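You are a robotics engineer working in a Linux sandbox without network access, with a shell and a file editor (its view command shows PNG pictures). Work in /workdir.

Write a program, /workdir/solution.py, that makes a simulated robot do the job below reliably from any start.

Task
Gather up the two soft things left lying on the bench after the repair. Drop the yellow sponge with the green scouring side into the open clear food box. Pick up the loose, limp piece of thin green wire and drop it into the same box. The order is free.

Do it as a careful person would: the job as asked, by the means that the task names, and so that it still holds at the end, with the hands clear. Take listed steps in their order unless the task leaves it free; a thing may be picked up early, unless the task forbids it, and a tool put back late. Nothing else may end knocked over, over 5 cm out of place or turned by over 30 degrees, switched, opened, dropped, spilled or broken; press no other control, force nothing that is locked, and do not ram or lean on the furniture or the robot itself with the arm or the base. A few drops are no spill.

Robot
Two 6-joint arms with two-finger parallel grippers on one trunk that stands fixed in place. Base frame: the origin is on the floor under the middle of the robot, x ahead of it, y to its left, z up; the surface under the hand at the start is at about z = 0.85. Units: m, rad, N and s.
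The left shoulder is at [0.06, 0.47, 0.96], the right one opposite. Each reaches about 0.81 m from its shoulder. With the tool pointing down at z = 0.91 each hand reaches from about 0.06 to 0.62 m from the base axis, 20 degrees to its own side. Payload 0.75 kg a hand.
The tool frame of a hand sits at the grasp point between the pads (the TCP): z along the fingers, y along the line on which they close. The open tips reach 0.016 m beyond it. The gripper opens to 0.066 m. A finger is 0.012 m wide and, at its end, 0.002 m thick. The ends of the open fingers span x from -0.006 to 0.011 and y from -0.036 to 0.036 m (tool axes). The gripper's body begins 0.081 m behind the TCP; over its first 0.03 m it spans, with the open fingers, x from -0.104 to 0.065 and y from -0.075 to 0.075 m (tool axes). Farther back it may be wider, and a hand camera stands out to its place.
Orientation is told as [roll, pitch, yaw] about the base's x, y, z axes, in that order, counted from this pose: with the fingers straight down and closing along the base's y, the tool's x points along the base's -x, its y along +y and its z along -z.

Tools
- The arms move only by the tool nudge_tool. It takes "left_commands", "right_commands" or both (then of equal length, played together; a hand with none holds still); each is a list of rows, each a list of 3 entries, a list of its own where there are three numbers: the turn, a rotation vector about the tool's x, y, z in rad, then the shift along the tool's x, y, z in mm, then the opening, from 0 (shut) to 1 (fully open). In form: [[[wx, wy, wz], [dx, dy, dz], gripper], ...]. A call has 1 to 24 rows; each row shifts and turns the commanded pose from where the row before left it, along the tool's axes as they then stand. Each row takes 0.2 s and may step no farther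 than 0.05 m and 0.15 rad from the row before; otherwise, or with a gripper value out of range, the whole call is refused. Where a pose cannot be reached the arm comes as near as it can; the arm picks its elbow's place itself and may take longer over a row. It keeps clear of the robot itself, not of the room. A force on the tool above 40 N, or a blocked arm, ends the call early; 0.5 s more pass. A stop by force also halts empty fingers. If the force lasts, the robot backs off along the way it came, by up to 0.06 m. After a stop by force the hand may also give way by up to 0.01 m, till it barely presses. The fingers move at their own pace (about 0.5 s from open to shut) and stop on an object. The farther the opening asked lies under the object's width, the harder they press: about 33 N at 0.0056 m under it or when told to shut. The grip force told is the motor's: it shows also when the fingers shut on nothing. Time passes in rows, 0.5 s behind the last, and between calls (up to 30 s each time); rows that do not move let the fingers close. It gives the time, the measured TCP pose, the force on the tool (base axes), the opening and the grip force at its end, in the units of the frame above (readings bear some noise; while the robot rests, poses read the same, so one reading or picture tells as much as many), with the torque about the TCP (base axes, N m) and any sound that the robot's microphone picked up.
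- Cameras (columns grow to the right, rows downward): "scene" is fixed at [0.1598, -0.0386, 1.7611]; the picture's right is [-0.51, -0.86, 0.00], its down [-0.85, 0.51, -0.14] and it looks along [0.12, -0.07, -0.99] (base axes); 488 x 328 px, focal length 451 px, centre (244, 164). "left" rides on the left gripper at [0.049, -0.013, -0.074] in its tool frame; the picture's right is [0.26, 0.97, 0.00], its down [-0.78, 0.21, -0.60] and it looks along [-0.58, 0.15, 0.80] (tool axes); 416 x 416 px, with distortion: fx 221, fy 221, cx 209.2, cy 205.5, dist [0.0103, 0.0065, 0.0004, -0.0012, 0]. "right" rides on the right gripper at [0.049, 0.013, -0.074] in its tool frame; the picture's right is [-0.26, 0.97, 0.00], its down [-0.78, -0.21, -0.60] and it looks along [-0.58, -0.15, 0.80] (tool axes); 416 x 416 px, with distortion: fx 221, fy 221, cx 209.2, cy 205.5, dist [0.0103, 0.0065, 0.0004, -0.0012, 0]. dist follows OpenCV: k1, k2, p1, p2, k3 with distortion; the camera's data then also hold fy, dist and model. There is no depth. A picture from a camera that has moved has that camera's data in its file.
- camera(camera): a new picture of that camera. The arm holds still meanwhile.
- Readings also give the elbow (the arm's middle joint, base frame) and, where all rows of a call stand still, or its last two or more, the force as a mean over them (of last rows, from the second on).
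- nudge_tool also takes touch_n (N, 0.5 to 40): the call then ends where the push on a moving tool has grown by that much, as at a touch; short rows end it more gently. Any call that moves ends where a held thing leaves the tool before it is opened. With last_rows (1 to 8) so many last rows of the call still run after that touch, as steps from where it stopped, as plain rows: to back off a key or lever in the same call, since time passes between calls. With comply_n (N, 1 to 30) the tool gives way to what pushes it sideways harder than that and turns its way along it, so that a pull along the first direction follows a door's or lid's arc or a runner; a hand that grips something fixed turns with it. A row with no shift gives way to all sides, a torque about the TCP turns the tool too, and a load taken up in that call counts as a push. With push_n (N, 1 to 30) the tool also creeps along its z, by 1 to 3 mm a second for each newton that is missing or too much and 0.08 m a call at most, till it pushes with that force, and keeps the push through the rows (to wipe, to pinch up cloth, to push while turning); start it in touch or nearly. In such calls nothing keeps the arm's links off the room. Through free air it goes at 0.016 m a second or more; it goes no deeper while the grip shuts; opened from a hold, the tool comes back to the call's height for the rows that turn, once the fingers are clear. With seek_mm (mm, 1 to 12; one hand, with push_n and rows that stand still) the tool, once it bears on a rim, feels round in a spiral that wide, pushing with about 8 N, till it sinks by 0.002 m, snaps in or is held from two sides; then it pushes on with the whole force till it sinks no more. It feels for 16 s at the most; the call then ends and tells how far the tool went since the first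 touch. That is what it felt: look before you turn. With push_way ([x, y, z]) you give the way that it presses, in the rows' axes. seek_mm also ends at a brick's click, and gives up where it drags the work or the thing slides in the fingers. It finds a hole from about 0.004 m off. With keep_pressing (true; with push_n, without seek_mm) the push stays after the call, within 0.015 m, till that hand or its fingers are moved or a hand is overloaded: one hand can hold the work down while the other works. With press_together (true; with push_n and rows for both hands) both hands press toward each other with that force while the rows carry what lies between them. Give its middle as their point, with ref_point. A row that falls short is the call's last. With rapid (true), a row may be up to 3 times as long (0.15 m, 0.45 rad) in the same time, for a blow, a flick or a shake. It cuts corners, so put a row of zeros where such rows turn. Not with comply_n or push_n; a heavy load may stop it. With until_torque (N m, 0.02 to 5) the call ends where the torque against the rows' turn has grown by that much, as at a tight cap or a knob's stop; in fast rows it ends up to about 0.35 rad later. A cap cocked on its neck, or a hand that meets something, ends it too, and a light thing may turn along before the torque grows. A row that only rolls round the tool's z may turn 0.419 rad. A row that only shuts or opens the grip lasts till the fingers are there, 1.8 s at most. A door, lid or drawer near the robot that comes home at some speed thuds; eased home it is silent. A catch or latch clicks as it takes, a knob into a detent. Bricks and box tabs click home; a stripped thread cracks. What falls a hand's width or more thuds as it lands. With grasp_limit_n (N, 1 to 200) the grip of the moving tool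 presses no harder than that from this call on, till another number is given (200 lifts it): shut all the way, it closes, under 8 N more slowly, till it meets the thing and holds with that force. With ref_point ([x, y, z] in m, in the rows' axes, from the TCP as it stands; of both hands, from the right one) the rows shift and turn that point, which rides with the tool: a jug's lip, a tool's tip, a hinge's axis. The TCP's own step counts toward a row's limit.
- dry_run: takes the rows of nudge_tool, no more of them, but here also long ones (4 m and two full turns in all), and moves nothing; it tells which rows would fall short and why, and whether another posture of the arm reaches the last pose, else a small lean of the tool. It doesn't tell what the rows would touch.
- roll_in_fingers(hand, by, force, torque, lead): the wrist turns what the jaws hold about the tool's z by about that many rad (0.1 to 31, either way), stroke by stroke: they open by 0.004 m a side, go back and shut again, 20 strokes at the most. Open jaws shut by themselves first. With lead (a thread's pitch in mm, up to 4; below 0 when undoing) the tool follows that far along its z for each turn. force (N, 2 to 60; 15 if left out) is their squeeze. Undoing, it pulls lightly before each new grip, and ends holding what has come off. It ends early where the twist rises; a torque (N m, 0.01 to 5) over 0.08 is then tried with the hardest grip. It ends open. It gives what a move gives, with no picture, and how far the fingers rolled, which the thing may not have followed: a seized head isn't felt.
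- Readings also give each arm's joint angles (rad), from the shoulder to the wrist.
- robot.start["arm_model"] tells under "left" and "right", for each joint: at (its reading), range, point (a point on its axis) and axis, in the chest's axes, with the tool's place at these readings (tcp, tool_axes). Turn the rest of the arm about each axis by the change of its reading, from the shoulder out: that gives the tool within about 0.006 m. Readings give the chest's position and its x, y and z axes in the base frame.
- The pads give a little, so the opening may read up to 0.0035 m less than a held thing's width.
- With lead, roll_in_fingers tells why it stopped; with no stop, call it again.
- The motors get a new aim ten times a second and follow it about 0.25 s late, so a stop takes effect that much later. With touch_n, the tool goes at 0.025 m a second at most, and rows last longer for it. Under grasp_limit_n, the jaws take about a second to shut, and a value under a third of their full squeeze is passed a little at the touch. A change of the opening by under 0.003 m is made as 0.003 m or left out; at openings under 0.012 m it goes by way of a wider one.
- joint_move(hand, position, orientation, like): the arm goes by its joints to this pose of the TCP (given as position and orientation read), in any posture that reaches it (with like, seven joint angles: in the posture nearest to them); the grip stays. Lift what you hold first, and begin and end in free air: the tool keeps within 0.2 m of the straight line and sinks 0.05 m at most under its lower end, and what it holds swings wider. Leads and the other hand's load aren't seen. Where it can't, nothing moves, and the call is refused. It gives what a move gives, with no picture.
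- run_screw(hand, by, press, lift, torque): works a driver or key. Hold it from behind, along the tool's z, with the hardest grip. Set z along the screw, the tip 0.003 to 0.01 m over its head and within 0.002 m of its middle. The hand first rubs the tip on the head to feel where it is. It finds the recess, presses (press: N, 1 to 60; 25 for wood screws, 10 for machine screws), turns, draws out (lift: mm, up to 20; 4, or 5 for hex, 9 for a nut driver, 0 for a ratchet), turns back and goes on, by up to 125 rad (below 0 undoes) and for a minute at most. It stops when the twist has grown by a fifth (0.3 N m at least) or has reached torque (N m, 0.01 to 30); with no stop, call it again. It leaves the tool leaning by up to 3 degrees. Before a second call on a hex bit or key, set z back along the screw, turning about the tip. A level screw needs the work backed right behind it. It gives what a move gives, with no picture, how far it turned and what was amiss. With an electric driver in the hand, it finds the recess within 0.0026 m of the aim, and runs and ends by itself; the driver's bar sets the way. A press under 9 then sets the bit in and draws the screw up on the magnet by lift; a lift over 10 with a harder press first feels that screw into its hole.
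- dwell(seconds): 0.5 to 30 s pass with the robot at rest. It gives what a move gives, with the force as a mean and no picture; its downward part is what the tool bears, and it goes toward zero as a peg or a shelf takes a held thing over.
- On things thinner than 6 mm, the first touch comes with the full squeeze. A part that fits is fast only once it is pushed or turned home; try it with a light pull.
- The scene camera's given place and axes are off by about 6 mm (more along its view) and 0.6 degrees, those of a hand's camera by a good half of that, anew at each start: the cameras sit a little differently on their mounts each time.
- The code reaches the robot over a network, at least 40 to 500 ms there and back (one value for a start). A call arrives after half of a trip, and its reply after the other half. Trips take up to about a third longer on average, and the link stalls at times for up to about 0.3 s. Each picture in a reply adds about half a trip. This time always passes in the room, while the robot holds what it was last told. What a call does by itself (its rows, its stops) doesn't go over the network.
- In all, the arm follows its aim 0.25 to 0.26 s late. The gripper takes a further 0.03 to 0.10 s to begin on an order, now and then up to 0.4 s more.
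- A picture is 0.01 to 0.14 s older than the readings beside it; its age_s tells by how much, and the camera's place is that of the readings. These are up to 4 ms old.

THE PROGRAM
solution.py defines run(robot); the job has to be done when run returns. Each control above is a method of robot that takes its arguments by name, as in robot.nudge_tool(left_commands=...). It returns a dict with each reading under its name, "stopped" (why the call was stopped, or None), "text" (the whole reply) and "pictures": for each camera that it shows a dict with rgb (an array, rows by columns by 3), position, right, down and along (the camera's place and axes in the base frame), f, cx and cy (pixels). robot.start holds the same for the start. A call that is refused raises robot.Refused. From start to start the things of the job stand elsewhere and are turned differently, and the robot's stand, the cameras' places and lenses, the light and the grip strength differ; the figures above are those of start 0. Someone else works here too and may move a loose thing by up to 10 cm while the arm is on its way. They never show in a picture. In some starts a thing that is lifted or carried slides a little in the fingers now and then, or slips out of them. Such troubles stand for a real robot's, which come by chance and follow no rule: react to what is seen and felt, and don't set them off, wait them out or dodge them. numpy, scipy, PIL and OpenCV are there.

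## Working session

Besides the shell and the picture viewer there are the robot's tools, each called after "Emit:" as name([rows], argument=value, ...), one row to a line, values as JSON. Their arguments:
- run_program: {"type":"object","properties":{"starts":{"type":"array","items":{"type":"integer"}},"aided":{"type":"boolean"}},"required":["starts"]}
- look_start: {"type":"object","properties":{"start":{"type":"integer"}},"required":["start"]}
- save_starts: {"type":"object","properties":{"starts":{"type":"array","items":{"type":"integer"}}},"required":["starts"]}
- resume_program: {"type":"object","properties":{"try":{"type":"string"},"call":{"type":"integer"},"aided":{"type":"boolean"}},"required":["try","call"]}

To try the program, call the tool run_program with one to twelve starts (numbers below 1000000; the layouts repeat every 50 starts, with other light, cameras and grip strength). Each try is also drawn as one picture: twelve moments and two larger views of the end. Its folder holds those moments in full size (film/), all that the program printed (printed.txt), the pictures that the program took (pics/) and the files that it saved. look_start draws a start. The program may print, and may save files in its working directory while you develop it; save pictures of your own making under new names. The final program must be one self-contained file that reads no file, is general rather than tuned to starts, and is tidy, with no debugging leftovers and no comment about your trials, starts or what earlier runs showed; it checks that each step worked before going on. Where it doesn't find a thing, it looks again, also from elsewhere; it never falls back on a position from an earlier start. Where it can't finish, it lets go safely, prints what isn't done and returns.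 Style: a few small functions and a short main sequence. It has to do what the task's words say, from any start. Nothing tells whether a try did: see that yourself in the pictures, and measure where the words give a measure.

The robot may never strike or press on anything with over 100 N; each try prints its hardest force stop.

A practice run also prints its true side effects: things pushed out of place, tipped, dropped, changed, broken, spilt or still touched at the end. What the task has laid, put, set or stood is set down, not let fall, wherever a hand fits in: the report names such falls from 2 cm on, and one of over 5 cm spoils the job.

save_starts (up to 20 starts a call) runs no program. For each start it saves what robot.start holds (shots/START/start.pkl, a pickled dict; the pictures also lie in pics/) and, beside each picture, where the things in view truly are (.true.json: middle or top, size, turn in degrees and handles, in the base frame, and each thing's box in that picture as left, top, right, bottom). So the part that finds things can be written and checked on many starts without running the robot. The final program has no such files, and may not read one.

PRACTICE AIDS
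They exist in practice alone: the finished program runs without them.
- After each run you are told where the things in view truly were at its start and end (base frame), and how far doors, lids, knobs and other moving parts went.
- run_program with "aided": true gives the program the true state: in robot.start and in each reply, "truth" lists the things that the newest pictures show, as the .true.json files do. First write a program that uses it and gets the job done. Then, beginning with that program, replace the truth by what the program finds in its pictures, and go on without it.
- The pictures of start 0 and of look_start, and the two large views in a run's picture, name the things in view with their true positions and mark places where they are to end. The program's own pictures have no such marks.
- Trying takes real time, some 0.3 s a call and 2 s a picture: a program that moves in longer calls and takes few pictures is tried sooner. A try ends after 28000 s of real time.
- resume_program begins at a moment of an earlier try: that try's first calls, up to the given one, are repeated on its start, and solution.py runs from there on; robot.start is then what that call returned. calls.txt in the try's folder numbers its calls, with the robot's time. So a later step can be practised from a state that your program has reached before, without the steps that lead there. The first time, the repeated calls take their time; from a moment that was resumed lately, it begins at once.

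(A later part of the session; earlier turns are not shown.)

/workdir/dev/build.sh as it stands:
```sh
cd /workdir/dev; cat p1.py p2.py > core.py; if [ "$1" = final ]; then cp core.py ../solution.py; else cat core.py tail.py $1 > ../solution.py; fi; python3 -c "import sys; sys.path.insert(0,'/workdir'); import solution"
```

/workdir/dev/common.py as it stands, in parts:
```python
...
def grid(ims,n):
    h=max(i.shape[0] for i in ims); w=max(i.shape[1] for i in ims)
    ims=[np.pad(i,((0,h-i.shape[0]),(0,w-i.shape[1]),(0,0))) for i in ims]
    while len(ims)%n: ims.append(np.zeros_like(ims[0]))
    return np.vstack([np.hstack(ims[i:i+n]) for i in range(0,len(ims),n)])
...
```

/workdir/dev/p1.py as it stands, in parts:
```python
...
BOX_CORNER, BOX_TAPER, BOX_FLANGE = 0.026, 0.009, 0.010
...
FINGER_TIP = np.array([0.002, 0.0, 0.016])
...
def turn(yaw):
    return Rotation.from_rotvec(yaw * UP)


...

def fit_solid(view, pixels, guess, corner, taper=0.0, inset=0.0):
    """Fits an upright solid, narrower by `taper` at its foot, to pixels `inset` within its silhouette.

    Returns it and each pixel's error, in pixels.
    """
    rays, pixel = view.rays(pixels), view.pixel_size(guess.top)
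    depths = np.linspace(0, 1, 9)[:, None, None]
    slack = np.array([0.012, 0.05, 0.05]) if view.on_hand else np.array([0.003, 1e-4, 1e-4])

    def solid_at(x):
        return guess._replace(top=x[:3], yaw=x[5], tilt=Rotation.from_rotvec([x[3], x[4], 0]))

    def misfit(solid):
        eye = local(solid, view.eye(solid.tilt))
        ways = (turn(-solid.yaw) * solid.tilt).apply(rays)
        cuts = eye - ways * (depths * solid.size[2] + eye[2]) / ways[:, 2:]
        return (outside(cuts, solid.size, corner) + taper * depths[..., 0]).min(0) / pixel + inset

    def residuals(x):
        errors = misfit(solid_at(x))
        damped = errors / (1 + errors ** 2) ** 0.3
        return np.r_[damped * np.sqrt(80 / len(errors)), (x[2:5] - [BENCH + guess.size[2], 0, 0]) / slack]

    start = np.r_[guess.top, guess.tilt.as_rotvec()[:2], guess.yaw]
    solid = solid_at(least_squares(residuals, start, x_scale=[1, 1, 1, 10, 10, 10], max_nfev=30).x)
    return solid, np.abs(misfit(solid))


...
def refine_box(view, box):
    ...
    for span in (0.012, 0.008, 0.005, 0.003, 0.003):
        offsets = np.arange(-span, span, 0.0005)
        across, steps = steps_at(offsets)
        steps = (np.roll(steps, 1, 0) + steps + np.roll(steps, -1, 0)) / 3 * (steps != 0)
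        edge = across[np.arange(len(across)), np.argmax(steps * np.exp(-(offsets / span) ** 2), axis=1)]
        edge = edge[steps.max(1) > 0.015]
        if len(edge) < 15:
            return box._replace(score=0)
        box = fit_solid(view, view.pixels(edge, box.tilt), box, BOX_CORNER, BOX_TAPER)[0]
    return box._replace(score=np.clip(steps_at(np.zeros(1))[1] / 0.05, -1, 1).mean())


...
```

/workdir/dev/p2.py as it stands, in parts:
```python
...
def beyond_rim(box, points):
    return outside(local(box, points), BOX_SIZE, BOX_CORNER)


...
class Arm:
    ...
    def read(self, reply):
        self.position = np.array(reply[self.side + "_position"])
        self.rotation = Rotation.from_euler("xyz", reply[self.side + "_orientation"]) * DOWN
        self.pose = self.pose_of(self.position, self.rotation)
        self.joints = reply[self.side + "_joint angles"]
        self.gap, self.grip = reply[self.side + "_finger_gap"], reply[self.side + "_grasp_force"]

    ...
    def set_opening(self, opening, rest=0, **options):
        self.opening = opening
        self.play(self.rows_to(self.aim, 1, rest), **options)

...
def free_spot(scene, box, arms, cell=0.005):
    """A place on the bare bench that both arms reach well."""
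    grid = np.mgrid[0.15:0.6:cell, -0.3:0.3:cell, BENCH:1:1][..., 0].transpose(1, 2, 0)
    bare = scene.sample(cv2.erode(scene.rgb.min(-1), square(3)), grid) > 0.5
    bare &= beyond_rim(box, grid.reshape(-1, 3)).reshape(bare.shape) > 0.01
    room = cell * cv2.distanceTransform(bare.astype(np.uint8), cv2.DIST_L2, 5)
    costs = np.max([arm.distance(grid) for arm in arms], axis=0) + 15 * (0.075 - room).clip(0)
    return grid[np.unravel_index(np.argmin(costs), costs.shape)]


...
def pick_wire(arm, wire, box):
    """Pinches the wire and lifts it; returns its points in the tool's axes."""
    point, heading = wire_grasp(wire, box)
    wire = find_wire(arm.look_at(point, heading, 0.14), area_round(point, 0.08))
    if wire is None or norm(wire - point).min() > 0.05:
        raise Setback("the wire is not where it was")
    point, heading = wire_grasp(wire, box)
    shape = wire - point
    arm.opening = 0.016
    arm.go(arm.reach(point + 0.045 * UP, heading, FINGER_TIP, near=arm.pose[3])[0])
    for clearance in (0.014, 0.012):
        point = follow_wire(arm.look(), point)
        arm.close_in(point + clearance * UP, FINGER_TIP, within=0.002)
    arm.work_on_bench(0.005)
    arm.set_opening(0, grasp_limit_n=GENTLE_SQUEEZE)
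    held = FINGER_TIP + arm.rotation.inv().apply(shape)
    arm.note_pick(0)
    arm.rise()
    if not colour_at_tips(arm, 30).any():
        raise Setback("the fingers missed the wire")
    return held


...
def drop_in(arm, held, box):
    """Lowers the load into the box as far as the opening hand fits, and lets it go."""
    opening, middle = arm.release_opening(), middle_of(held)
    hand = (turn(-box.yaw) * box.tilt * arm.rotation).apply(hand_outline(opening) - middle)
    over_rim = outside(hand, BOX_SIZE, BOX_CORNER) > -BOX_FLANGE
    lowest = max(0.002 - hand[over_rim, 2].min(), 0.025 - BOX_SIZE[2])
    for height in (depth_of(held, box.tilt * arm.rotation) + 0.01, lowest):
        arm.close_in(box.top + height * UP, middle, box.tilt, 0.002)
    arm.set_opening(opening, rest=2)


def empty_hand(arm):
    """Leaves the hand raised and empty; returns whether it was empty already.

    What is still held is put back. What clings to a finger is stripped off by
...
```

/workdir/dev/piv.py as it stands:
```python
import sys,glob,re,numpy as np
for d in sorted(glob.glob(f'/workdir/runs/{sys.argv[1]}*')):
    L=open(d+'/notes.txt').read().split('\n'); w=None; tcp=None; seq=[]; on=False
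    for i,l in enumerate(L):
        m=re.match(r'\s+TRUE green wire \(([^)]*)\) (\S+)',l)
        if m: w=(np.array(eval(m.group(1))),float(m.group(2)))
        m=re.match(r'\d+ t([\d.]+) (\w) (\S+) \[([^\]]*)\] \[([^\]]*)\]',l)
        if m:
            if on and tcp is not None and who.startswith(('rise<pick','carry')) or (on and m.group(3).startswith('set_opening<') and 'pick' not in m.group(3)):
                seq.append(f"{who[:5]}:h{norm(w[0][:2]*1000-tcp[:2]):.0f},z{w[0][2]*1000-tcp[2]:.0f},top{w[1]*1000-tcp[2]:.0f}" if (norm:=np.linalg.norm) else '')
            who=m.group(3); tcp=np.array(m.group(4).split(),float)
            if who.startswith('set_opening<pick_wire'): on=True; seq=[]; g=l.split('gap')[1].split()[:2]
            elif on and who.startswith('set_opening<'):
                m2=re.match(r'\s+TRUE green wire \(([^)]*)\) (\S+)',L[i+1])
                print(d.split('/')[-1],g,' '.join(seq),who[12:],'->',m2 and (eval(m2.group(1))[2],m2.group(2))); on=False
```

View /workdir/view/a.png

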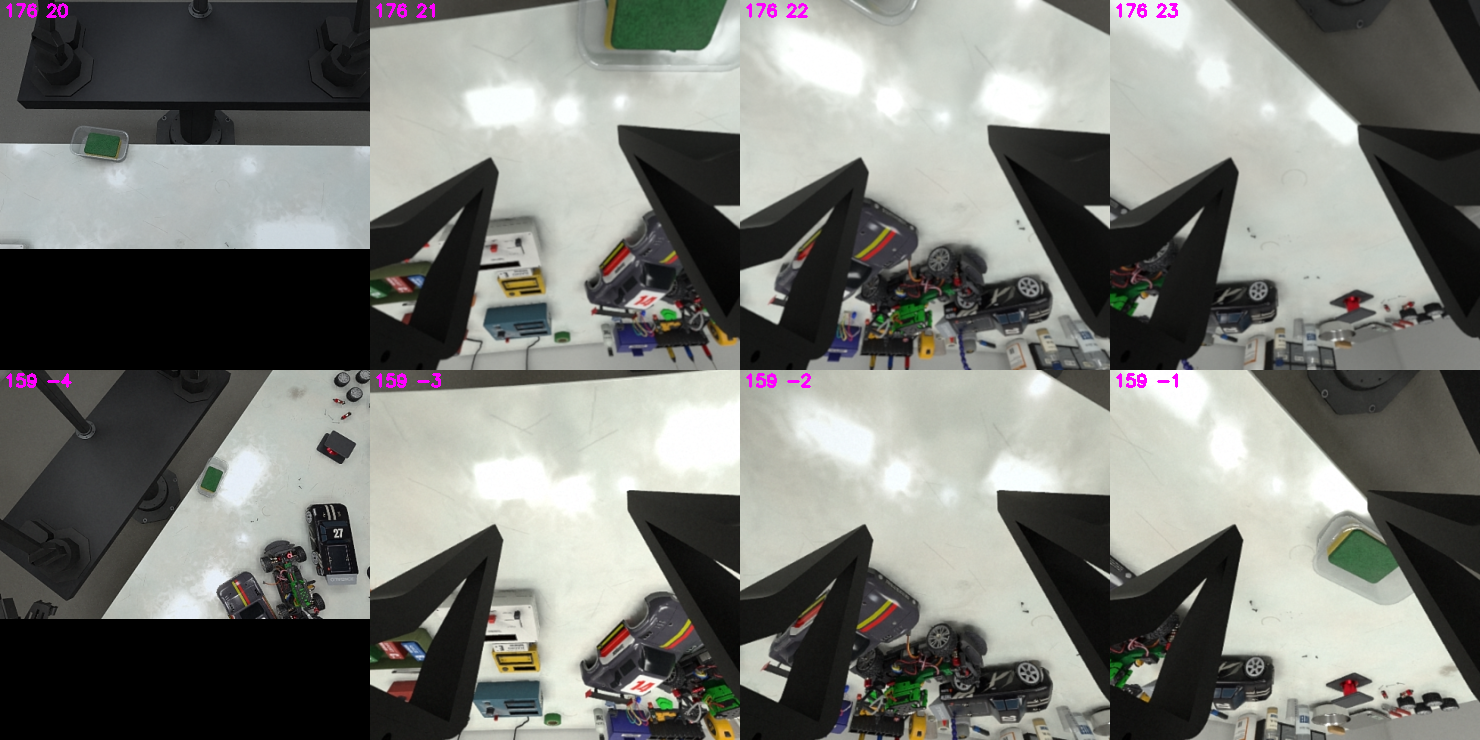

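```bash
cd /workdir/dev; python3 - <<'E'
def rep(a,b,n=1):
    global s
    assert s.count(a)==n,(a,s.count(a))
    s=s.replace(a,b)
s=open('p1.py').read()
rep("def fit_solid(view, pixels, guess, corner, taper=0.0, inset=0.0):","def fit_solid(view, pixels, guess, corner, taper=0.0, inset=0.0, height_slack=0.012):")
rep("slack = np.array([0.012, 0.05, 0.05]) if view.on_hand else np.array([0.003, 1e-4, 1e-4])","slack = np.array([height_slack, 0.05, 0.05] if view.on_hand else [0.003, 1e-4, 1e-4])")
rep("box, BOX_CORNER, BOX_TAPER)[0]","box, BOX_CORNER, BOX_TAPER, height_slack=0.002)[0]")
open('p1.py','w').write(s)
s=open('p2.py').read()
rep('''    shape = wire - point
''','''    shape = turn(-heading).apply(wire - point) * [1, 0.5, 0]    # its bend will partly roll downward
''')
rep("held = FINGER_TIP + arm.rotation.inv().apply(shape)","held = FINGER_TIP + (arm.rotation.inv() * turn(heading)).apply(shape)")
rep("lowest = max(0.002 - hand","lowest = max(0.004 - hand")
rep('''    arm.set_opening(opening, rest=2)


def empty_hand''','''    arm.set_opening(opening, rest=2)
    if arm.gap < opening - 0.0008:      # fingers that bear on the rim would lift the box
        arm.set_opening(arm.gap - 0.008)


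def empty_hand''')
rep('''    bare &= beyond_rim(box, grid.reshape(-1, 3)).reshape(bare.shape) > 0.01
''','''    bare[3:] &= bare[:-3].copy()    # more room toward the bench's near edge
    bare &= beyond_rim(box, grid.reshape(-1, 3)).reshape(bare.shape) > 0.01
''')
open('p2.py','w').write(s)
E
sh build.sh; sed -n '/^def drop_in/,/^def empty/p' p2.py
```

```text
def drop_in(arm, held, box):
    """Lowers the load into the box as far as the opening hand fits, and lets it go."""
    opening, middle = arm.release_opening(), middle_of(held)
    hand = (turn(-box.yaw) * box.tilt * arm.rotation).apply(hand_outline(opening) - middle)
    over_rim = outside(hand, BOX_SIZE, BOX_CORNER) > -BOX_FLANGE
    lowest = max(0.004 - hand[over_rim, 2].min(), 0.025 - BOX_SIZE[2])
    for height in (depth_of(held, box.tilt * arm.rotation) + 0.01, lowest):
        arm.close_in(box.top + height * UP, middle, box.tilt, 0.002)
    arm.set_opening(opening, rest=2)
    if arm.gap < opening - 0.0008:      # fingers that bear on the rim would lift the box
        arm.set_opening(arm.gap - 0.008)


def empty_hand(arm):
```

Emit:
run_program(starts=[176,184,204,209,216,226,150,151,152,153,155,157], aided=true)

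```text
start 176: the program ran to its end; ended at 89 s after 70 calls; force stops 0; side effects: none; picture: runs/042_start176/film.png
truly, at the start (base frame, m): sponge middle [0.374, -0.294, 0.866]; food box middle [0.416, 0.024, 0.88], turned 53.0 degrees; green wire middle [0.563, -0.118, 0.851]
truly, at the end (base frame, m): sponge middle [0.421, 0.031, 0.872]; food box middle [0.416, 0.024, 0.88], turned 53.0 degrees
truly, parts that move: front left wheel turns from 0 (shut) to 360 (open) degrees: -0 at the start, -0 to -0 on the way, -0 at the end; suspension arm turns from 0 (shut) to 7 (open) degrees: -0 at the start, -0 to -0 on the way, -0 at the end; servo lead turns from 0 (shut) to 50 (open) degrees: -0 at the start, -0 to -0 on the way, 0 at the end; suspension arm turns from 0 (shut) to 7 (open) degrees: -0 at the start, -0 to -0 on the way, -0 at the end; steering knuckle turns from 0 (shut) to 16 (open) degrees: 0 at the start, 0 to 0 on the way, 0 at the end; front right wheel turns from 0 (shut) to 360 (open) degrees: 0 at the start, 0 to 0 on the way, 0 at the end; battery strap turns from 180 (shut) to 0 (open) degrees: -0 at the start, -0 to -0 on the way, -0 at the end; battery lead turns from 0 (shut) to 30 (open) degrees: -0 at the start, -0 to -0 on the way, -0 at the end

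start 184: the program ran to its end; ended at 108 s after 69 calls; force stops 0; side effects: none; picture: runs/042_start184/film.png
truly, at the start (base frame, m): sponge middle [0.381, -0.312, 0.866]; food box middle [0.517, -0.023, 0.88], turned -122.0 degrees; green wire middle [0.563, -0.168, 0.851]
truly, at the end (base frame, m): sponge middle [0.521, -0.016, 0.871]; food box middle [0.517, -0.023, 0.88], turned -122.0 degrees; throttle slider middle [0.637, -0.542, 0.892], slid to -0.0 (shut 0.0, open 0.04)
truly, parts that move: front left wheel turns from 0 (shut) to 360 (open) degrees: -0 at the start, -0 to -0 on the way, -0 at the end; suspension arm turns from 0 (shut) to 7 (open) degrees: -0 at the start, -0 to -0 on the way, -0 at the end; servo lead turns from 0 (shut) to 50 (open) degrees: -0 at the start, -0 to -0 on the way, 0 at the end; suspension arm turns from 0 (shut) to 7 (open) degrees: -0 at the start, -0 to -0 on the way, -0 at the end; steering knuckle turns from 0 (shut) to 16 (open) degrees: 0 at the start, 0 to 0 on the way, 0 at the end; front right wheel turns from 0 (shut) to 360 (open) degrees: 0 at the start, 0 to 0 on the way, 0 at the end; pickup wheel turns from 0 (shut) to 360 (open) degrees: -0 at the start, -0 to -0 on the way, -0 at the end; motor fan turns from 0 (shut) to 360 (open) degrees: -0 at the start, -0 to -0 on the way, -0 at the end

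start 204: the program ran to its end; ended at 179 s after 124 calls; force stops 0; side effects: none; picture: runs/042_start204/film.png
truly, at the start (base frame, m): sponge middle [0.326, -0.251, 0.866]; food box middle [0.46, 0.059, 0.88], turned 150.0 degrees; green wire middle [0.513, -0.068, 0.851]
truly, at the end (base frame, m): sponge middle [0.46, 0.06, 0.872]; food box middle [0.46, 0.059, 0.88], turned 150.0 degrees; transmitter power switch middle [0.595, -0.488, 0.892], slid to 0.0 (shut 0.0, open 0.012); throttle slider middle [0.587, -0.442, 0.892], slid to -0.0 (shut 0.0, open 0.04); steering wheel middle [0.607, -0.55, 0.894], turned to 45.0 degrees (shut 0.0, open 90.0); marker cone middle [0.565, -0.725, 0.871], turned -67.0 degrees; marker cone middle [0.605, -0.655, 0.871], turned -90.0 degrees
truly, parts that move: steering wheel turns from 0 (shut) to 90 (open) degrees: 45 at the start, 45 to 45 on the way, 45 at the end; front left wheel turns from 0 (shut) to 360 (open) degrees: -0 at the start, -0 to -0 on the way, -0 at the end; servo lead turns from 0 (shut) to 50 (open) degrees: -0 at the start, -0 to -0 on the way, -0 at the end; servo lead turns from 0 (shut) to 50 (open) degrees: 0 at the start, 0 to 0 on the way, 0 at the end; suspension arm turns from 0 (shut) to 7 (open) degrees: -0 at the start, -0 to -0 on the way, -0 at the end; suspension arm turns from 0 (shut) to 7 (open) degrees: -0 at the start, -0 to -0 on the way, -0 at the end; motor fan turns from 0 (shut) to 360 (open) degrees: -0 at the start, -0 to -0 on the way, -0 at the end; steering knuckle turns from 0 (shut) to 16 (open) degrees: 0 at the start, 0 to 0 on the way, 0 at the end

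start 209: the program ran to its end; ended at 226 s after 153 calls; force stops 0; side effects: none; picture: runs/042_start209/film.png
truly, at the start (base frame, m): sponge middle [0.421, -0.337, 0.866]; food box middle [0.381, 0.115, 0.88], turned -81.0 degrees; green wire middle [0.563, -0.118, 0.851]
truly, at the end (base frame, m): sponge middle [0.38, 0.11, 0.872]; food box middle [0.378, 0.116, 0.88], turned -82.0 degrees; green wire middle [0.384, 0.114, 0.855]; throttle slider middle [0.637, -0.492, 0.892], slid to -0.0 (shut 0.0, open 0.04)
truly, parts that move: front left wheel turns from 0 (shut) to 360 (open) degrees: -0 at the start, -0 to -0 on the way, -0 at the end; servo lead turns from 0 (shut) to 50 (open) degrees: -0 at the start, -0 to -0 on the way, -0 at the end; suspension arm turns from 0 (shut) to 7 (open) degrees: -0 at the start, -0 to -0 on the way, -0 at the end; motor fan turns from 0 (shut) to 360 (open) degrees: -0 at the start, -0 to -0 on the way, -0 at the end; rear left wheel turns from 0 (shut) to 360 (open) degrees: -0 at the start, -0 to -0 on the way, -0 at the end; throttle slider slides from 0 (shut) to 40 (open) mm: -0 at the start, -0 to -0 on the way, -0 at the end; front right wheel turns from 0 (shut) to 360 (open) degrees: 0 at the start, 0 to 0 on the way, 0 at the end; suspension arm turns from 0 (shut) to 7 (open) degrees: -0 at the start, -0 to -0 on the way, -0 at the end

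start 216: the program ran to its end; ended at 216 s after 144 calls; force stops 0; side effects: none; picture: runs/042_start216/film.png
truly, at the start (base frame, m): sponge middle [0.562, -0.335, 0.866]; food box middle [0.518, 0.024, 0.88], turned -172.0 degrees; green wire middle [0.563, -0.218, 0.851]
truly, at the end (base frame, m): sponge middle [0.584, 0.074, 0.888]; food box middle [0.581, 0.069, 0.88], turned -171.0 degrees; green wire middle [0.588, 0.08, 0.855]
truly, parts that move: front left wheel turns from 0 (shut) to 360 (open) degrees: -0 at the start, -0 to -0 on the way, -0 at the end; suspension arm turns from 0 (shut) to 7 (open) degrees: -0 at the start, -0 to -0 on the way, -0 at the end; suspension arm turns from 0 (shut) to 7 (open) degrees: -0 at the start, -0 to -0 on the way, -0 at the end; pickup wheel turns from 0 (shut) to 360 (open) degrees: -0 at the start, -0 to -0 on the way, -0 at the end; steering knuckle turns from 0 (shut) to 16 (open) degrees: 0 at the start, 0 to 0 on the way, 0 at the end; front right wheel turns from 0 (shut) to 360 (open) degrees: 0 at the start, 0 to 0 on the way, 0 at the end; servo lead turns from 0 (shut) to 50 (open) degrees: -0 at the start, -0 to -0 on the way, -0 at the end; pickup wheel turns from 0 (shut) to 360 (open) degrees: -0 at the start, -0 to -0 on the way, -0 at the end

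start 226: the program ran to its end; ended at 115 s after 73 calls; force stops 0; side effects: none; picture: runs/042_start226/film.png
truly, at the start (base frame, m): sponge middle [0.374, -0.294, 0.866]; food box middle [0.416, 0.024, 0.88], turned 53.0 degrees; green wire middle [0.563, -0.118, 0.851]
truly, at the end (base frame, m): sponge middle [0.423, 0.031, 0.872]; food box middle [0.416, 0.024, 0.88], turned 53.0 degrees
truly, parts that move: front left wheel turns from 0 (shut) to 360 (open) degrees: -0 at the start, -0 to -0 on the way, -0 at the end; suspension arm turns from 0 (shut) to 7 (open) degrees: -0 at the start, -0 to -0 on the way, -0 at the end; servo lead turns from 0 (shut) to 50 (open) degrees: -0 at the start, -0 to -0 on the way, -0 at the end; suspension arm turns from 0 (shut) to 7 (open) degrees: -0 at the start, -0 to -0 on the way, -0 at the end; suspension arm turns from 0 (shut) to 7 (open) degrees: -0 at the start, -0 to -0 on the way, -0 at the end; steering knuckle turns from 0 (shut) to 16 (open) degrees: 0 at the start, 0 to 0 on the way, 0 at the end; motor fan turns from 0 (shut) to 360 (open) degrees: -0 at the start, -0 to -0 on the way, -0 at the end; front right wheel turns from 0 (shut) to 360 (open) degrees: 0 at the start, 0 to 0 on the way, 0 at the end

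start 150: the program ran to its end; ended at 118 s after 81 calls; force stops 0; side effects: none; picture: runs/042_start150/film.png
truly, at the start (base frame, m): sponge middle [0.412, -0.216, 0.866]; food box middle [0.344, -0.074, 0.88], turned -15.0 degrees; green wire middle [0.513, -0.168, 0.851]; front left wheel middle [0.687, -0.102, 0.88], turned to -0.0 degrees (shut 0.0, open 360.0)
truly, at the end (base frame, m): sponge middle [0.348, -0.074, 0.871]; food box middle [0.345, -0.072, 0.88], turned -15.0 degrees; throttle slider middle [0.587, -0.542, 0.892], slid to -0.0 (shut 0.0, open 0.04); transmitter power switch middle [0.595, -0.588, 0.892], slid to 0.0 (shut 0.0, open 0.012); steering wheel middle [0.607, -0.65, 0.894], turned to 45.0 degrees (shut 0.0, open 90.0)
truly, parts that move: front left wheel turns from 0 (shut) to 360 (open) degrees: -0 at the start, -0 to -0 on the way, -0 at the end; steering wheel turns from 0 (shut) to 90 (open) degrees: 45 at the start, 45 to 45 on the way, 45 at the end; suspension arm turns from 0 (shut) to 7 (open) degrees: -0 at the start, -0 to -0 on the way, -0 at the end; servo lead turns from 0 (shut) to 50 (open) degrees: -0 at the start, -0 to -0 on the way, -0 at the end; servo lead turns from 0 (shut) to 50 (open) degrees: 0 at the start, 0 to 0 on the way, 0 at the end; servo lead turns from 0 (shut) to 50 (open) degrees: -0 at the start, -0 to -0 on the way, -0 at the end; suspension arm turns from 0 (shut) to 7 (open) degrees: -0 at the start, -0 to -0 on the way, -0 at the end; steering knuckle turns from 0 (shut) to 16 (open) degrees: 0 at the start, 0 to 0 on the way, 0 at the end

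start 151: the program ran to its end; ended at 96 s after 73 calls; force stops 0; side effects: none; picture: runs/042_start151/film.png
truly, at the start (base frame, m): sponge middle [0.394, -0.33, 0.866]; food box middle [0.381, -0.017, 0.88], turned 140.0 degrees; green wire middle [0.513, -0.218, 0.851]
truly, at the end (base frame, m): sponge middle [0.381, -0.018, 0.871]; food box middle [0.381, -0.018, 0.88], turned 140.0 degrees; throttle slider middle [0.587, -0.592, 0.892], slid to -0.0 (shut 0.0, open 0.04); transmitter power switch middle [0.595, -0.638, 0.892], slid to 0.0 (shut 0.0, open 0.012); steering wheel middle [0.607, -0.7, 0.894], turned to 45.0 degrees (shut 0.0, open 90.0)
truly, parts that move: throttle slider slides from 0 (shut) to 40 (open) mm: -0 at the start, -0 to -0 on the way, -0 at the end; transmitter power switch slides from 0 (shut) to 12 (open) mm: 0 at the start, 0 to 0 on the way, 0 at the end; steering wheel turns from 0 (shut) to 90 (open) degrees: 45 at the start, 45 to 45 on the way, 45 at the end; front left wheel turns from 0 (shut) to 360 (open) degrees: -0 at the start, -0 to -0 on the way, -0 at the end; suspension arm turns from 0 (shut) to 7 (open) degrees: -0 at the start, -0 to -0 on the way, -0 at the end; suspension arm turns from 0 (shut) to 7 (open) degrees: -0 at the start, -0 to -0 on the way, -0 at the end; steering knuckle turns from 0 (shut) to 16 (open) degrees: 0 at the start, 0 to 0 on the way, 0 at the end; pickup wheel turns from 0 (shut) to 360 (open) degrees: -0 at the start, -0 to -0 on the way, -0 at the end

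start 152: the program ran to its end; ended at 101 s after 73 calls; force stops 0; side effects: none; picture: runs/042_start152/film.png
truly, at the start (base frame, m): sponge middle [0.357, -0.137, 0.866]; food box middle [0.471, 0.025, 0.88], turned 51.0 degrees; green wire middle [0.563, -0.118, 0.851]
truly, at the end (base frame, m): sponge middle [0.476, 0.031, 0.871]; food box middle [0.471, 0.025, 0.88], turned 51.0 degrees
truly, parts that move: front left wheel turns from 0 (shut) to 360 (open) degrees: -0 at the start, -0 to -0 on the way, -0 at the end; suspension arm turns from 0 (shut) to 7 (open) degrees: -0 at the start, -0 to -0 on the way, -0 at the end; servo lead turns from 0 (shut) to 50 (open) degrees: -0 at the start, -0 to -0 on the way, -0 at the end; servo lead turns from 0 (shut) to 50 (open) degrees: 0 at the start, 0 to 0 on the way, 0 at the end; steering knuckle turns from 0 (shut) to 16 (open) degrees: 0 at the start, 0 to 0 on the way, 0 at the end; front right wheel turns from 0 (shut) to 360 (open) degrees: 0 at the start, 0 to 0 on the way, 0 at the end; suspension arm turns from 0 (shut) to 7 (open) degrees: -0 at the start, -0 to -0 on the way, -0 at the end; motor fan turns from 0 (shut) to 360 (open) degrees: -0 at the start, -0 to -0 on the way, -0 at the end

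start 153: the program ran to its end; ended at 92 s after 70 calls; force stops 0; side effects: none; picture: runs/042_start153/film.png
truly, at the start (base frame, m): sponge middle [0.478, -0.358, 0.866]; food box middle [0.436, -0.038, 0.88], turned 5.0 degrees; green wire middle [0.513, -0.168, 0.851]; front left wheel middle [0.687, -0.102, 0.88], turned to -0.0 degrees (shut 0.0, open 360.0)
truly, at the end (base frame, m): sponge middle [0.44, -0.039, 0.872]; food box middle [0.436, -0.038, 0.88], turned 5.0 degrees; throttle slider middle [0.587, -0.542, 0.892], slid to -0.0 (shut 0.0, open 0.04); transmitter power switch middle [0.595, -0.588, 0.892], slid to 0.0 (shut 0.0, open 0.012); steering wheel middle [0.607, -0.65, 0.894], turned to 45.0 degrees (shut 0.0, open 90.0)
truly, parts that move: front left wheel turns from 0 (shut) to 360 (open) degrees: -0 at the start, -0 to -0 on the way, -0 at the end; throttle slider slides from 0 (shut) to 40 (open) mm: -0 at the start, -0 to -0 on the way, -0 at the end; transmitter power switch slides from 0 (shut) to 12 (open) mm: 0 at the start, 0 to 0 on the way, 0 at the end; steering wheel turns from 0 (shut) to 90 (open) degrees: 45 at the start, 45 to 45 on the way, 45 at the end; suspension arm turns from 0 (shut) to 7 (open) degrees: -0 at the start, -0 to -0 on the way, -0 at the end; servo lead turns from 0 (shut) to 50 (open) degrees: -0 at the start, -0 to -0 on the way, -0 at the end; servo lead turns from 0 (shut) to 50 (open) degrees: 0 at the start, 0 to 0 on the way, 0 at the end; suspension arm turns from 0 (shut) to 7 (open) degrees: -0 at the start, -0 to -0 on the way, -0 at the end

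start 155: the program ran to its end; ended at 92 s after 71 calls; force stops 0; side effects: none; picture: runs/042_start155/film.png
truly, at the start (base frame, m): sponge middle [0.426, -0.361, 0.866]; food box middle [0.385, -0.027, 0.88], turned -146.0 degrees; green wire middle [0.513, -0.218, 0.851]
truly, at the end (base frame, m): sponge middle [0.382, -0.03, 0.871]; food box middle [0.385, -0.027, 0.88], turned -146.0 degrees; throttle slider middle [0.587, -0.592, 0.892], slid to -0.0 (shut 0.0, open 0.04); transmitter power switch middle [0.595, -0.638, 0.892], slid to 0.0 (shut 0.0, open 0.012); spare shock absorber middle [0.605, 0.637, 0.856], turned -78.0 degrees; steering wheel middle [0.607, -0.7, 0.894], turned to 45.0 degrees (shut 0.0, open 90.0)
truly, parts that move: throttle slider slides from 0 (shut) to 40 (open) mm: -0 at the start, -0 to -0 on the way, -0 at the end; transmitter power switch slides from 0 (shut) to 12 (open) mm: 0 at the start, 0 to 0 on the way, 0 at the end; steering wheel turns from 0 (shut) to 90 (open) degrees: 45 at the start, 45 to 45 on the way, 45 at the end; front left wheel turns from 0 (shut) to 360 (open) degrees: -0 at the start, -0 to -0 on the way, -0 at the end; suspension arm turns from 0 (shut) to 7 (open) degrees: -0 at the start, -0 to -0 on the way, -0 at the end; servo lead turns from 0 (shut) to 50 (open) degrees: -0 at the start, -0 to -0 on the way, -0 at the end; servo lead turns from 0 (shut) to 50 (open) degrees: 0 at the start, 0 to 0 on the way, 0 at the end; steering knuckle turns from 0 (shut) to 16 (open) degrees: 0 at the start, 0 to 0 on the way, 0 at the end

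start 157: the program ran to its end; ended at 100 s after 73 calls; force stops 0; side effects: none; picture: runs/042_start157/film.png
truly, at the start (base frame, m): sponge middle [0.471, -0.352, 0.866]; food box middle [0.443, -0.02, 0.88], turned 74.0 degrees; green wire middle [0.563, -0.218, 0.851]
truly, at the end (base frame, m): sponge middle [0.448, -0.014, 0.888]; food box middle [0.443, -0.02, 0.88], turned 74.0 degrees; green wire middle [0.429, -0.019, 0.855]; throttle slider middle [0.637, -0.592, 0.892], slid to -0.0 (shut 0.0, open 0.04)
truly, parts that move: throttle slider slides from 0 (shut) to 40 (open) mm: -0 at the start, -0 to -0 on the way, -0 at the end; front left wheel turns from 0 (shut) to 360 (open) degrees: -0 at the start, -0 to -0 on the way, -0 at the end; suspension arm turns from 0 (shut) to 7 (open) degrees: -0 at the start, -0 to -0 on the way, -0 at the end; suspension arm turns from 0 (shut) to 7 (open) degrees: -0 at the start, -0 to -0 on the way, -0 at the end; servo lead turns from 0 (shut) to 50 (open) degrees: -0 at the start, -0 to -0 on the way, 0 at the end; steering knuckle turns from 0 (shut) to 16 (open) degrees: 0 at the start, 0 to 0 on the way, 0 at the end; front right wheel turns from 0 (shut) to 360 (open) degrees: 0 at the start, 0 to 0 on the way, 0 at the end; pickup wheel turns from 0 (shut) to 360 (open) degrees: -0 at the start, -0 to -0 on the way, -0 at the end
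```

```bash
cd /workdir/dev; python3 summ.py 042 | cut -c1-400; python3 piv.py 042 | sed 's/rise<.*close/close/'; for s in 157 216; do echo == $s; tac ../runs/042_start$s/notes.txt | awk '{print} /set_opening<pick_sponge/{exit}' | tac | cut -c1-150; done
```

```text
042_start150 t=118.0 g[4, 23, 5] s[3, -1, 21] | g g g Win e g g g Sin
042_start151 t=95.7 g[1, 23, 5] s[0, 0, 21] | g Win e g Sin
042_start152 t=100.2 g[7, 18, 5] s[8, 0, 21] | g Win e g Sin
042_start153 t=91.3 g[-4, 12, 5] s[4, -1, 22] | g Win e g Sin
042_start155 t=91.5 g[1, -18, 5] s[4, 1, 21] | g Win e g Sin
042_start157 t=99.8 g[-3, 14, 5] s[7, -3, 38] | g Win e g Sin
042_start176 t=89.1 g[-14, 8, 8] s[9, 0, 22] | g Win e g Sin
042_start184 t=107.7 g[-4, -24, 5] s[-8, 0, 21] | g Win e g Sin
042_start204 t=178.1 g[-5, 9, 5] s[1, -1, 22] | [39.4] relay g Win e [124.5] relay e g Sin
042_start209 t=225.4 g[3, 6, 5] s[6, 1, 22] | [40.5] relay [79.8] relay g Win e [166.8] relay g Sin
042_start216 t=215.4 g[-9, -10, 5] s[-4, -4, 38] | g g [54.6] relay g Win e [148.6] relay g Sin
042_start226 t=114.1 g[6, 8, 5] s[10, -1, 22] | g Win e g g g Sin
042_start150 ['0.0007', '17.9'] close:h8,z-21,top-14 drop_in -> (0.855, '0.855')
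042_start151 ['0.0015', '12.6'] close:h13,z-23,top-15 drop_in -> (0.855, '0.855')
042_start152 ['0.0007', '15.2'] close:h9,z-21,top-5 drop_in -> (0.855, '0.855')
042_start153 ['0.0004', '20.4'] close:h6,z-19,top-5 drop_in -> (0.855, '0.855')
042_start155 ['0.0009', '21.0'] close:h8,z-23,top-7 drop_in -> (0.855, '0.855')
042_start157 ['0.0007', '15.4'] close:h6,z-23,top-2 drop_in -> (0.855, '0.855')
042_start176 ['0.0', '17.6'] close:h10,z-24,top-15 drop_in -> (0.858, '0.865')
042_start184 ['0.0008', '20.1'] close:h10,z-16,top2 drop_in -> (0.855, '0.856')
042_start204 ['0.0', '14.5'] close:h12,z-23,top-18 set_down -> (0.851, '0.852')
042_start204 ['0.0007', '13.9'] close:h7,z-23,top-17 drop_in -> (0.855, '0.856')
042_start209 ['0.0', '18.6'] close:h13,z-21,top-17 set_down -> (0.851, '0.851')
042_start209 ['0.0005', '19.4'] close:h10,z-20,top-13 set_down -> (0.851, '0.852')
042_start209 ['0.0', '13.2'] close:h5,z-28,top-20 drop_in -> None
042_start216 ['0.0017', '8.5'] close:h9,z-22,top-10 set_down -> (0.851, '0.851')
042_start216 ['0.0007', '15.9'] close:h15,z-17,top-4 drop_in -> (0.855, '0.856')
042_start226 ['0.0', '14.7'] close:h3,z-18,top-11 drop_in -> (0.856, '0.858')
== 157
57 t77.9 r set_opening<pick_sponge [ 467.1 -346.6  874. ] [ 8 -2 82] Fz 7.0 gap 0.0436 4.5  
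      TRUE sponge (0.464, -0.351, 0.874) 0.901
58 t79.8 r rise<pick_sponge [ 467.2 -347.5  972.6] [10 -1 82] Fz -7.5 gap 0.0426 1.8  
      TRUE sponge (0.461, -0.352, 0.96) 0.993
59 t84.5 r carry<deliver [440.3 -20.1 986.4] [ -1 -18  75] Fz -7.1 gap 0.0426 2.0  
      TRUE sponge (0.438, -0.022, 0.971) 1.014
60 PIC 15 scene look_from_above<deliver
      TRUE sponge (0.438, -0.021, 0.971) 1.014
     refine_box top[450 -24 910] yaw72.4 tilt[-0.  0.] h60 s0.49
61 t86.0 r close_in<drop_in [441.9 -14.6 975.4] [ -1 -19  75] Fz 6.3 gap 0.0426 2.3  
      TRUE sponge (0.44, -0.016, 0.961) 1.003
62 t86.9 r close_in<drop_in [440.1 -16.3 961.6] [ -1 -18  74] Fz 5.3 gap 0.0426 2.2  
      TRUE sponge (0.438, -0.017, 0.947) 0.989
63 t88.1 r close_in<drop_in [440.1 -15.9 943.4] [ -1 -19  74] Fz 4.8 gap 0.0426 2.5  
      TRUE sponge (0.437, -0.017, 0.928) 0.971
64 t89.0 r close_in<drop_in [439.6 -16.2 935.7] [ -1 -19  75] Fz 5.3 gap 0.0426 2.0  
      TRUE sponge (0.437, -0.017, 0.921) 0.963
65 t90.0 r close_in<drop_in [439.8 -16.3 934.8] [ -1 -19  75] Fz 1.9 gap 0.0426 2.5  
      TRUE sponge (0.437, -0.017, 0.92) 0.963
66 t91.5 r set_opening<drop_in [440.  -15.9 934.6] [ -1 -19  75] Fz 3.7 gap 0.0657 0.0  
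      TRUE sponge (0.448, -0.014, 0.888) 0.921
      TRUE green wire (0.429, -0.019, 0.855) 0.855
67 t92.9 r rise<empty_hand [439.1 -15.8 982.3] [ -1 -18  75] Fz -5.3 gap 0.0657 0.0  
68 PIC 16 right colour_at_tips<load_clings
     colour_at_tips [False False]
69 t94.5 r look_at<inspect [430.3 -58.7 988.4] [-4 -6 74] Fz -7.5 gap 0.0657 0.0  
70 PIC 17 right look_at<inspect
     find_box top[441 -16 910] yaw74.7 tilt[-1.2  0.1] h60 s0.87
     sponge_is_in True
71 t99.0 r park<clear_away [ 240.6 -558.1 1092.2] [ 1  1 18] Fz -7.3 gap 0.0657 0.0  
72 t99.8 r park<clear_away [ 240.3 -559.2 1093.3] [ 1  1 18] Fz -7.5 gap 0.0657 0.0  
73 PIC 18 scene look_from_above
     find_box top[449 -25 909] yaw74.7 tilt[ 0. -0.] h60 s0.97
     find_wire None
     find_sponge top[454 -10 881] yaw79.8 tilt[ 0. -0.] h32 s0.78
== 216
125 t188.1 l set_opening<pick_sponge [405.3   9.5 906.9] [ 13 -24 -68] Fz 1.8 gap 0.0185 7.1 stopped in row 1 (left hand): the held thing left the too
      TRUE sponge (0.411, 0.002, 0.882) 0.915
126 t189.8 l rise<pick_sponge [404.9  10.3 976.7] [ 13 -23 -68] Fz -8.9 gap 0.0178 7.3  
      TRUE sponge (0.411, 0.004, 0.951) 0.984
127 t193.1 l carry<deliver [ 568.3   72.9 1036.6] [-10 -43   8] Fz -7.7 gap 0.0178 7.5  
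      TRUE sponge (0.584, 0.067, 1.016) 1.061
128 PIC 31 scene look_from_above<deliver
     refine_box top[572  70 909] yaw9.1 tilt[0. 0.] h60 s0.65
129 t194.8 l close_in<drop_in [ 572.5   73.9 1018.5] [-10 -44   9] Fz 7.2 gap 0.0178 7.4  
      TRUE sponge (0.588, 0.068, 0.998) 1.044
130 t195.8 l close_in<drop_in [ 571.8   74.9 1005.9] [-10 -44   9] Fz 5.9 gap 0.0178 7.0  
      TRUE sponge (0.588, 0.069, 0.985) 1.031
131 t197.5 l close_in<drop_in [573.1  74.2 951.9] [-11 -44   9] Fz 6.4 gap 0.0178 7.0  
      TRUE sponge (0.589, 0.068, 0.932) 0.977
132 t198.7 l close_in<drop_in [572.2  74.3 933.5] [-10 -44   9] Fz 5.1 gap 0.0178 7.6  
      TRUE sponge (0.588, 0.068, 0.913) 0.958
133 t199.6 l close_in<drop_in [572.   73.7 928.2] [-10 -44   9] Fz 4.8 gap 0.0178 7.5  
      TRUE sponge (0.588, 0.067, 0.908) 0.953
134 t202.0 l set_opening<drop_in [571.1  73.6 926.8] [-10 -43   9] Fz -2.3 gap 0.0436 0.0  
      TRUE sponge (0.594, 0.063, 0.887) 0.92
135 t203.6 l rise<empty_hand [570.9  73.3 971.4] [ -7 -41   7] Fz -8.4 gap 0.0436 0.1  
      TRUE sponge (0.585, 0.068, 0.923) 0.966
      TRUE green wire (0.595, 0.082, 0.855) 0.856
136 PIC 32 left colour_at_tips<load_clings
      TRUE sponge (0.585, 0.069, 0.924) 0.967
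     colour_at_tips [ True  True]
137 t205.5 l load_clings<empty_hand [ 612.9   73.2 1030.3] [-12 -61  10] Fz -5.9 gap 0.0436 0.1  
      TRUE sponge (0.584, 0.074, 0.888) 0.922
      TRUE green wire (0.588, 0.08, 0.855) 0.855
138 PIC 33 left colour_at_tips<load_clings
      TRUE sponge (0.584, 0.074, 0.888) 0.921
     colour_at_tips [False False]
139 t207.4 l load_clings<empty_hand [573.4  72.7 981.4] [ -8 -43   7] Fz -0.6 gap 0.0436 0.1  
140 t209.6 l look_at<inspect [517.2  89.4 988.7] [-13 -13   8] Fz -8.1 gap 0.0657 0.0  
141 PIC 34 left look_at<inspect
     find_box top[585  71 912] yaw6.6 tilt[ 1.1 -1.7] h60 s0.82
     sponge_is_in True
142 t214.4 l park<clear_away [ 240.4  562.2 1091.8] [ -2   0 -17] Fz -8.4 gap 0.0657 0.0  
143 t215.4 l park<clear_away [ 240.7  560.5 1093. ] [ -1   1 -17] Fz -6.9 gap 0.0657 0.1  
144 PIC 35 scene look_from_above
     find_box top[572  69 908] yaw8.6 tilt[0. 0.] h60 s0.88
     find_wire n68 mid[625  55 850] span105
     find_sponge top[572  70 883] yaw1.0 tilt[-0.  0.] h32 s0.83
```

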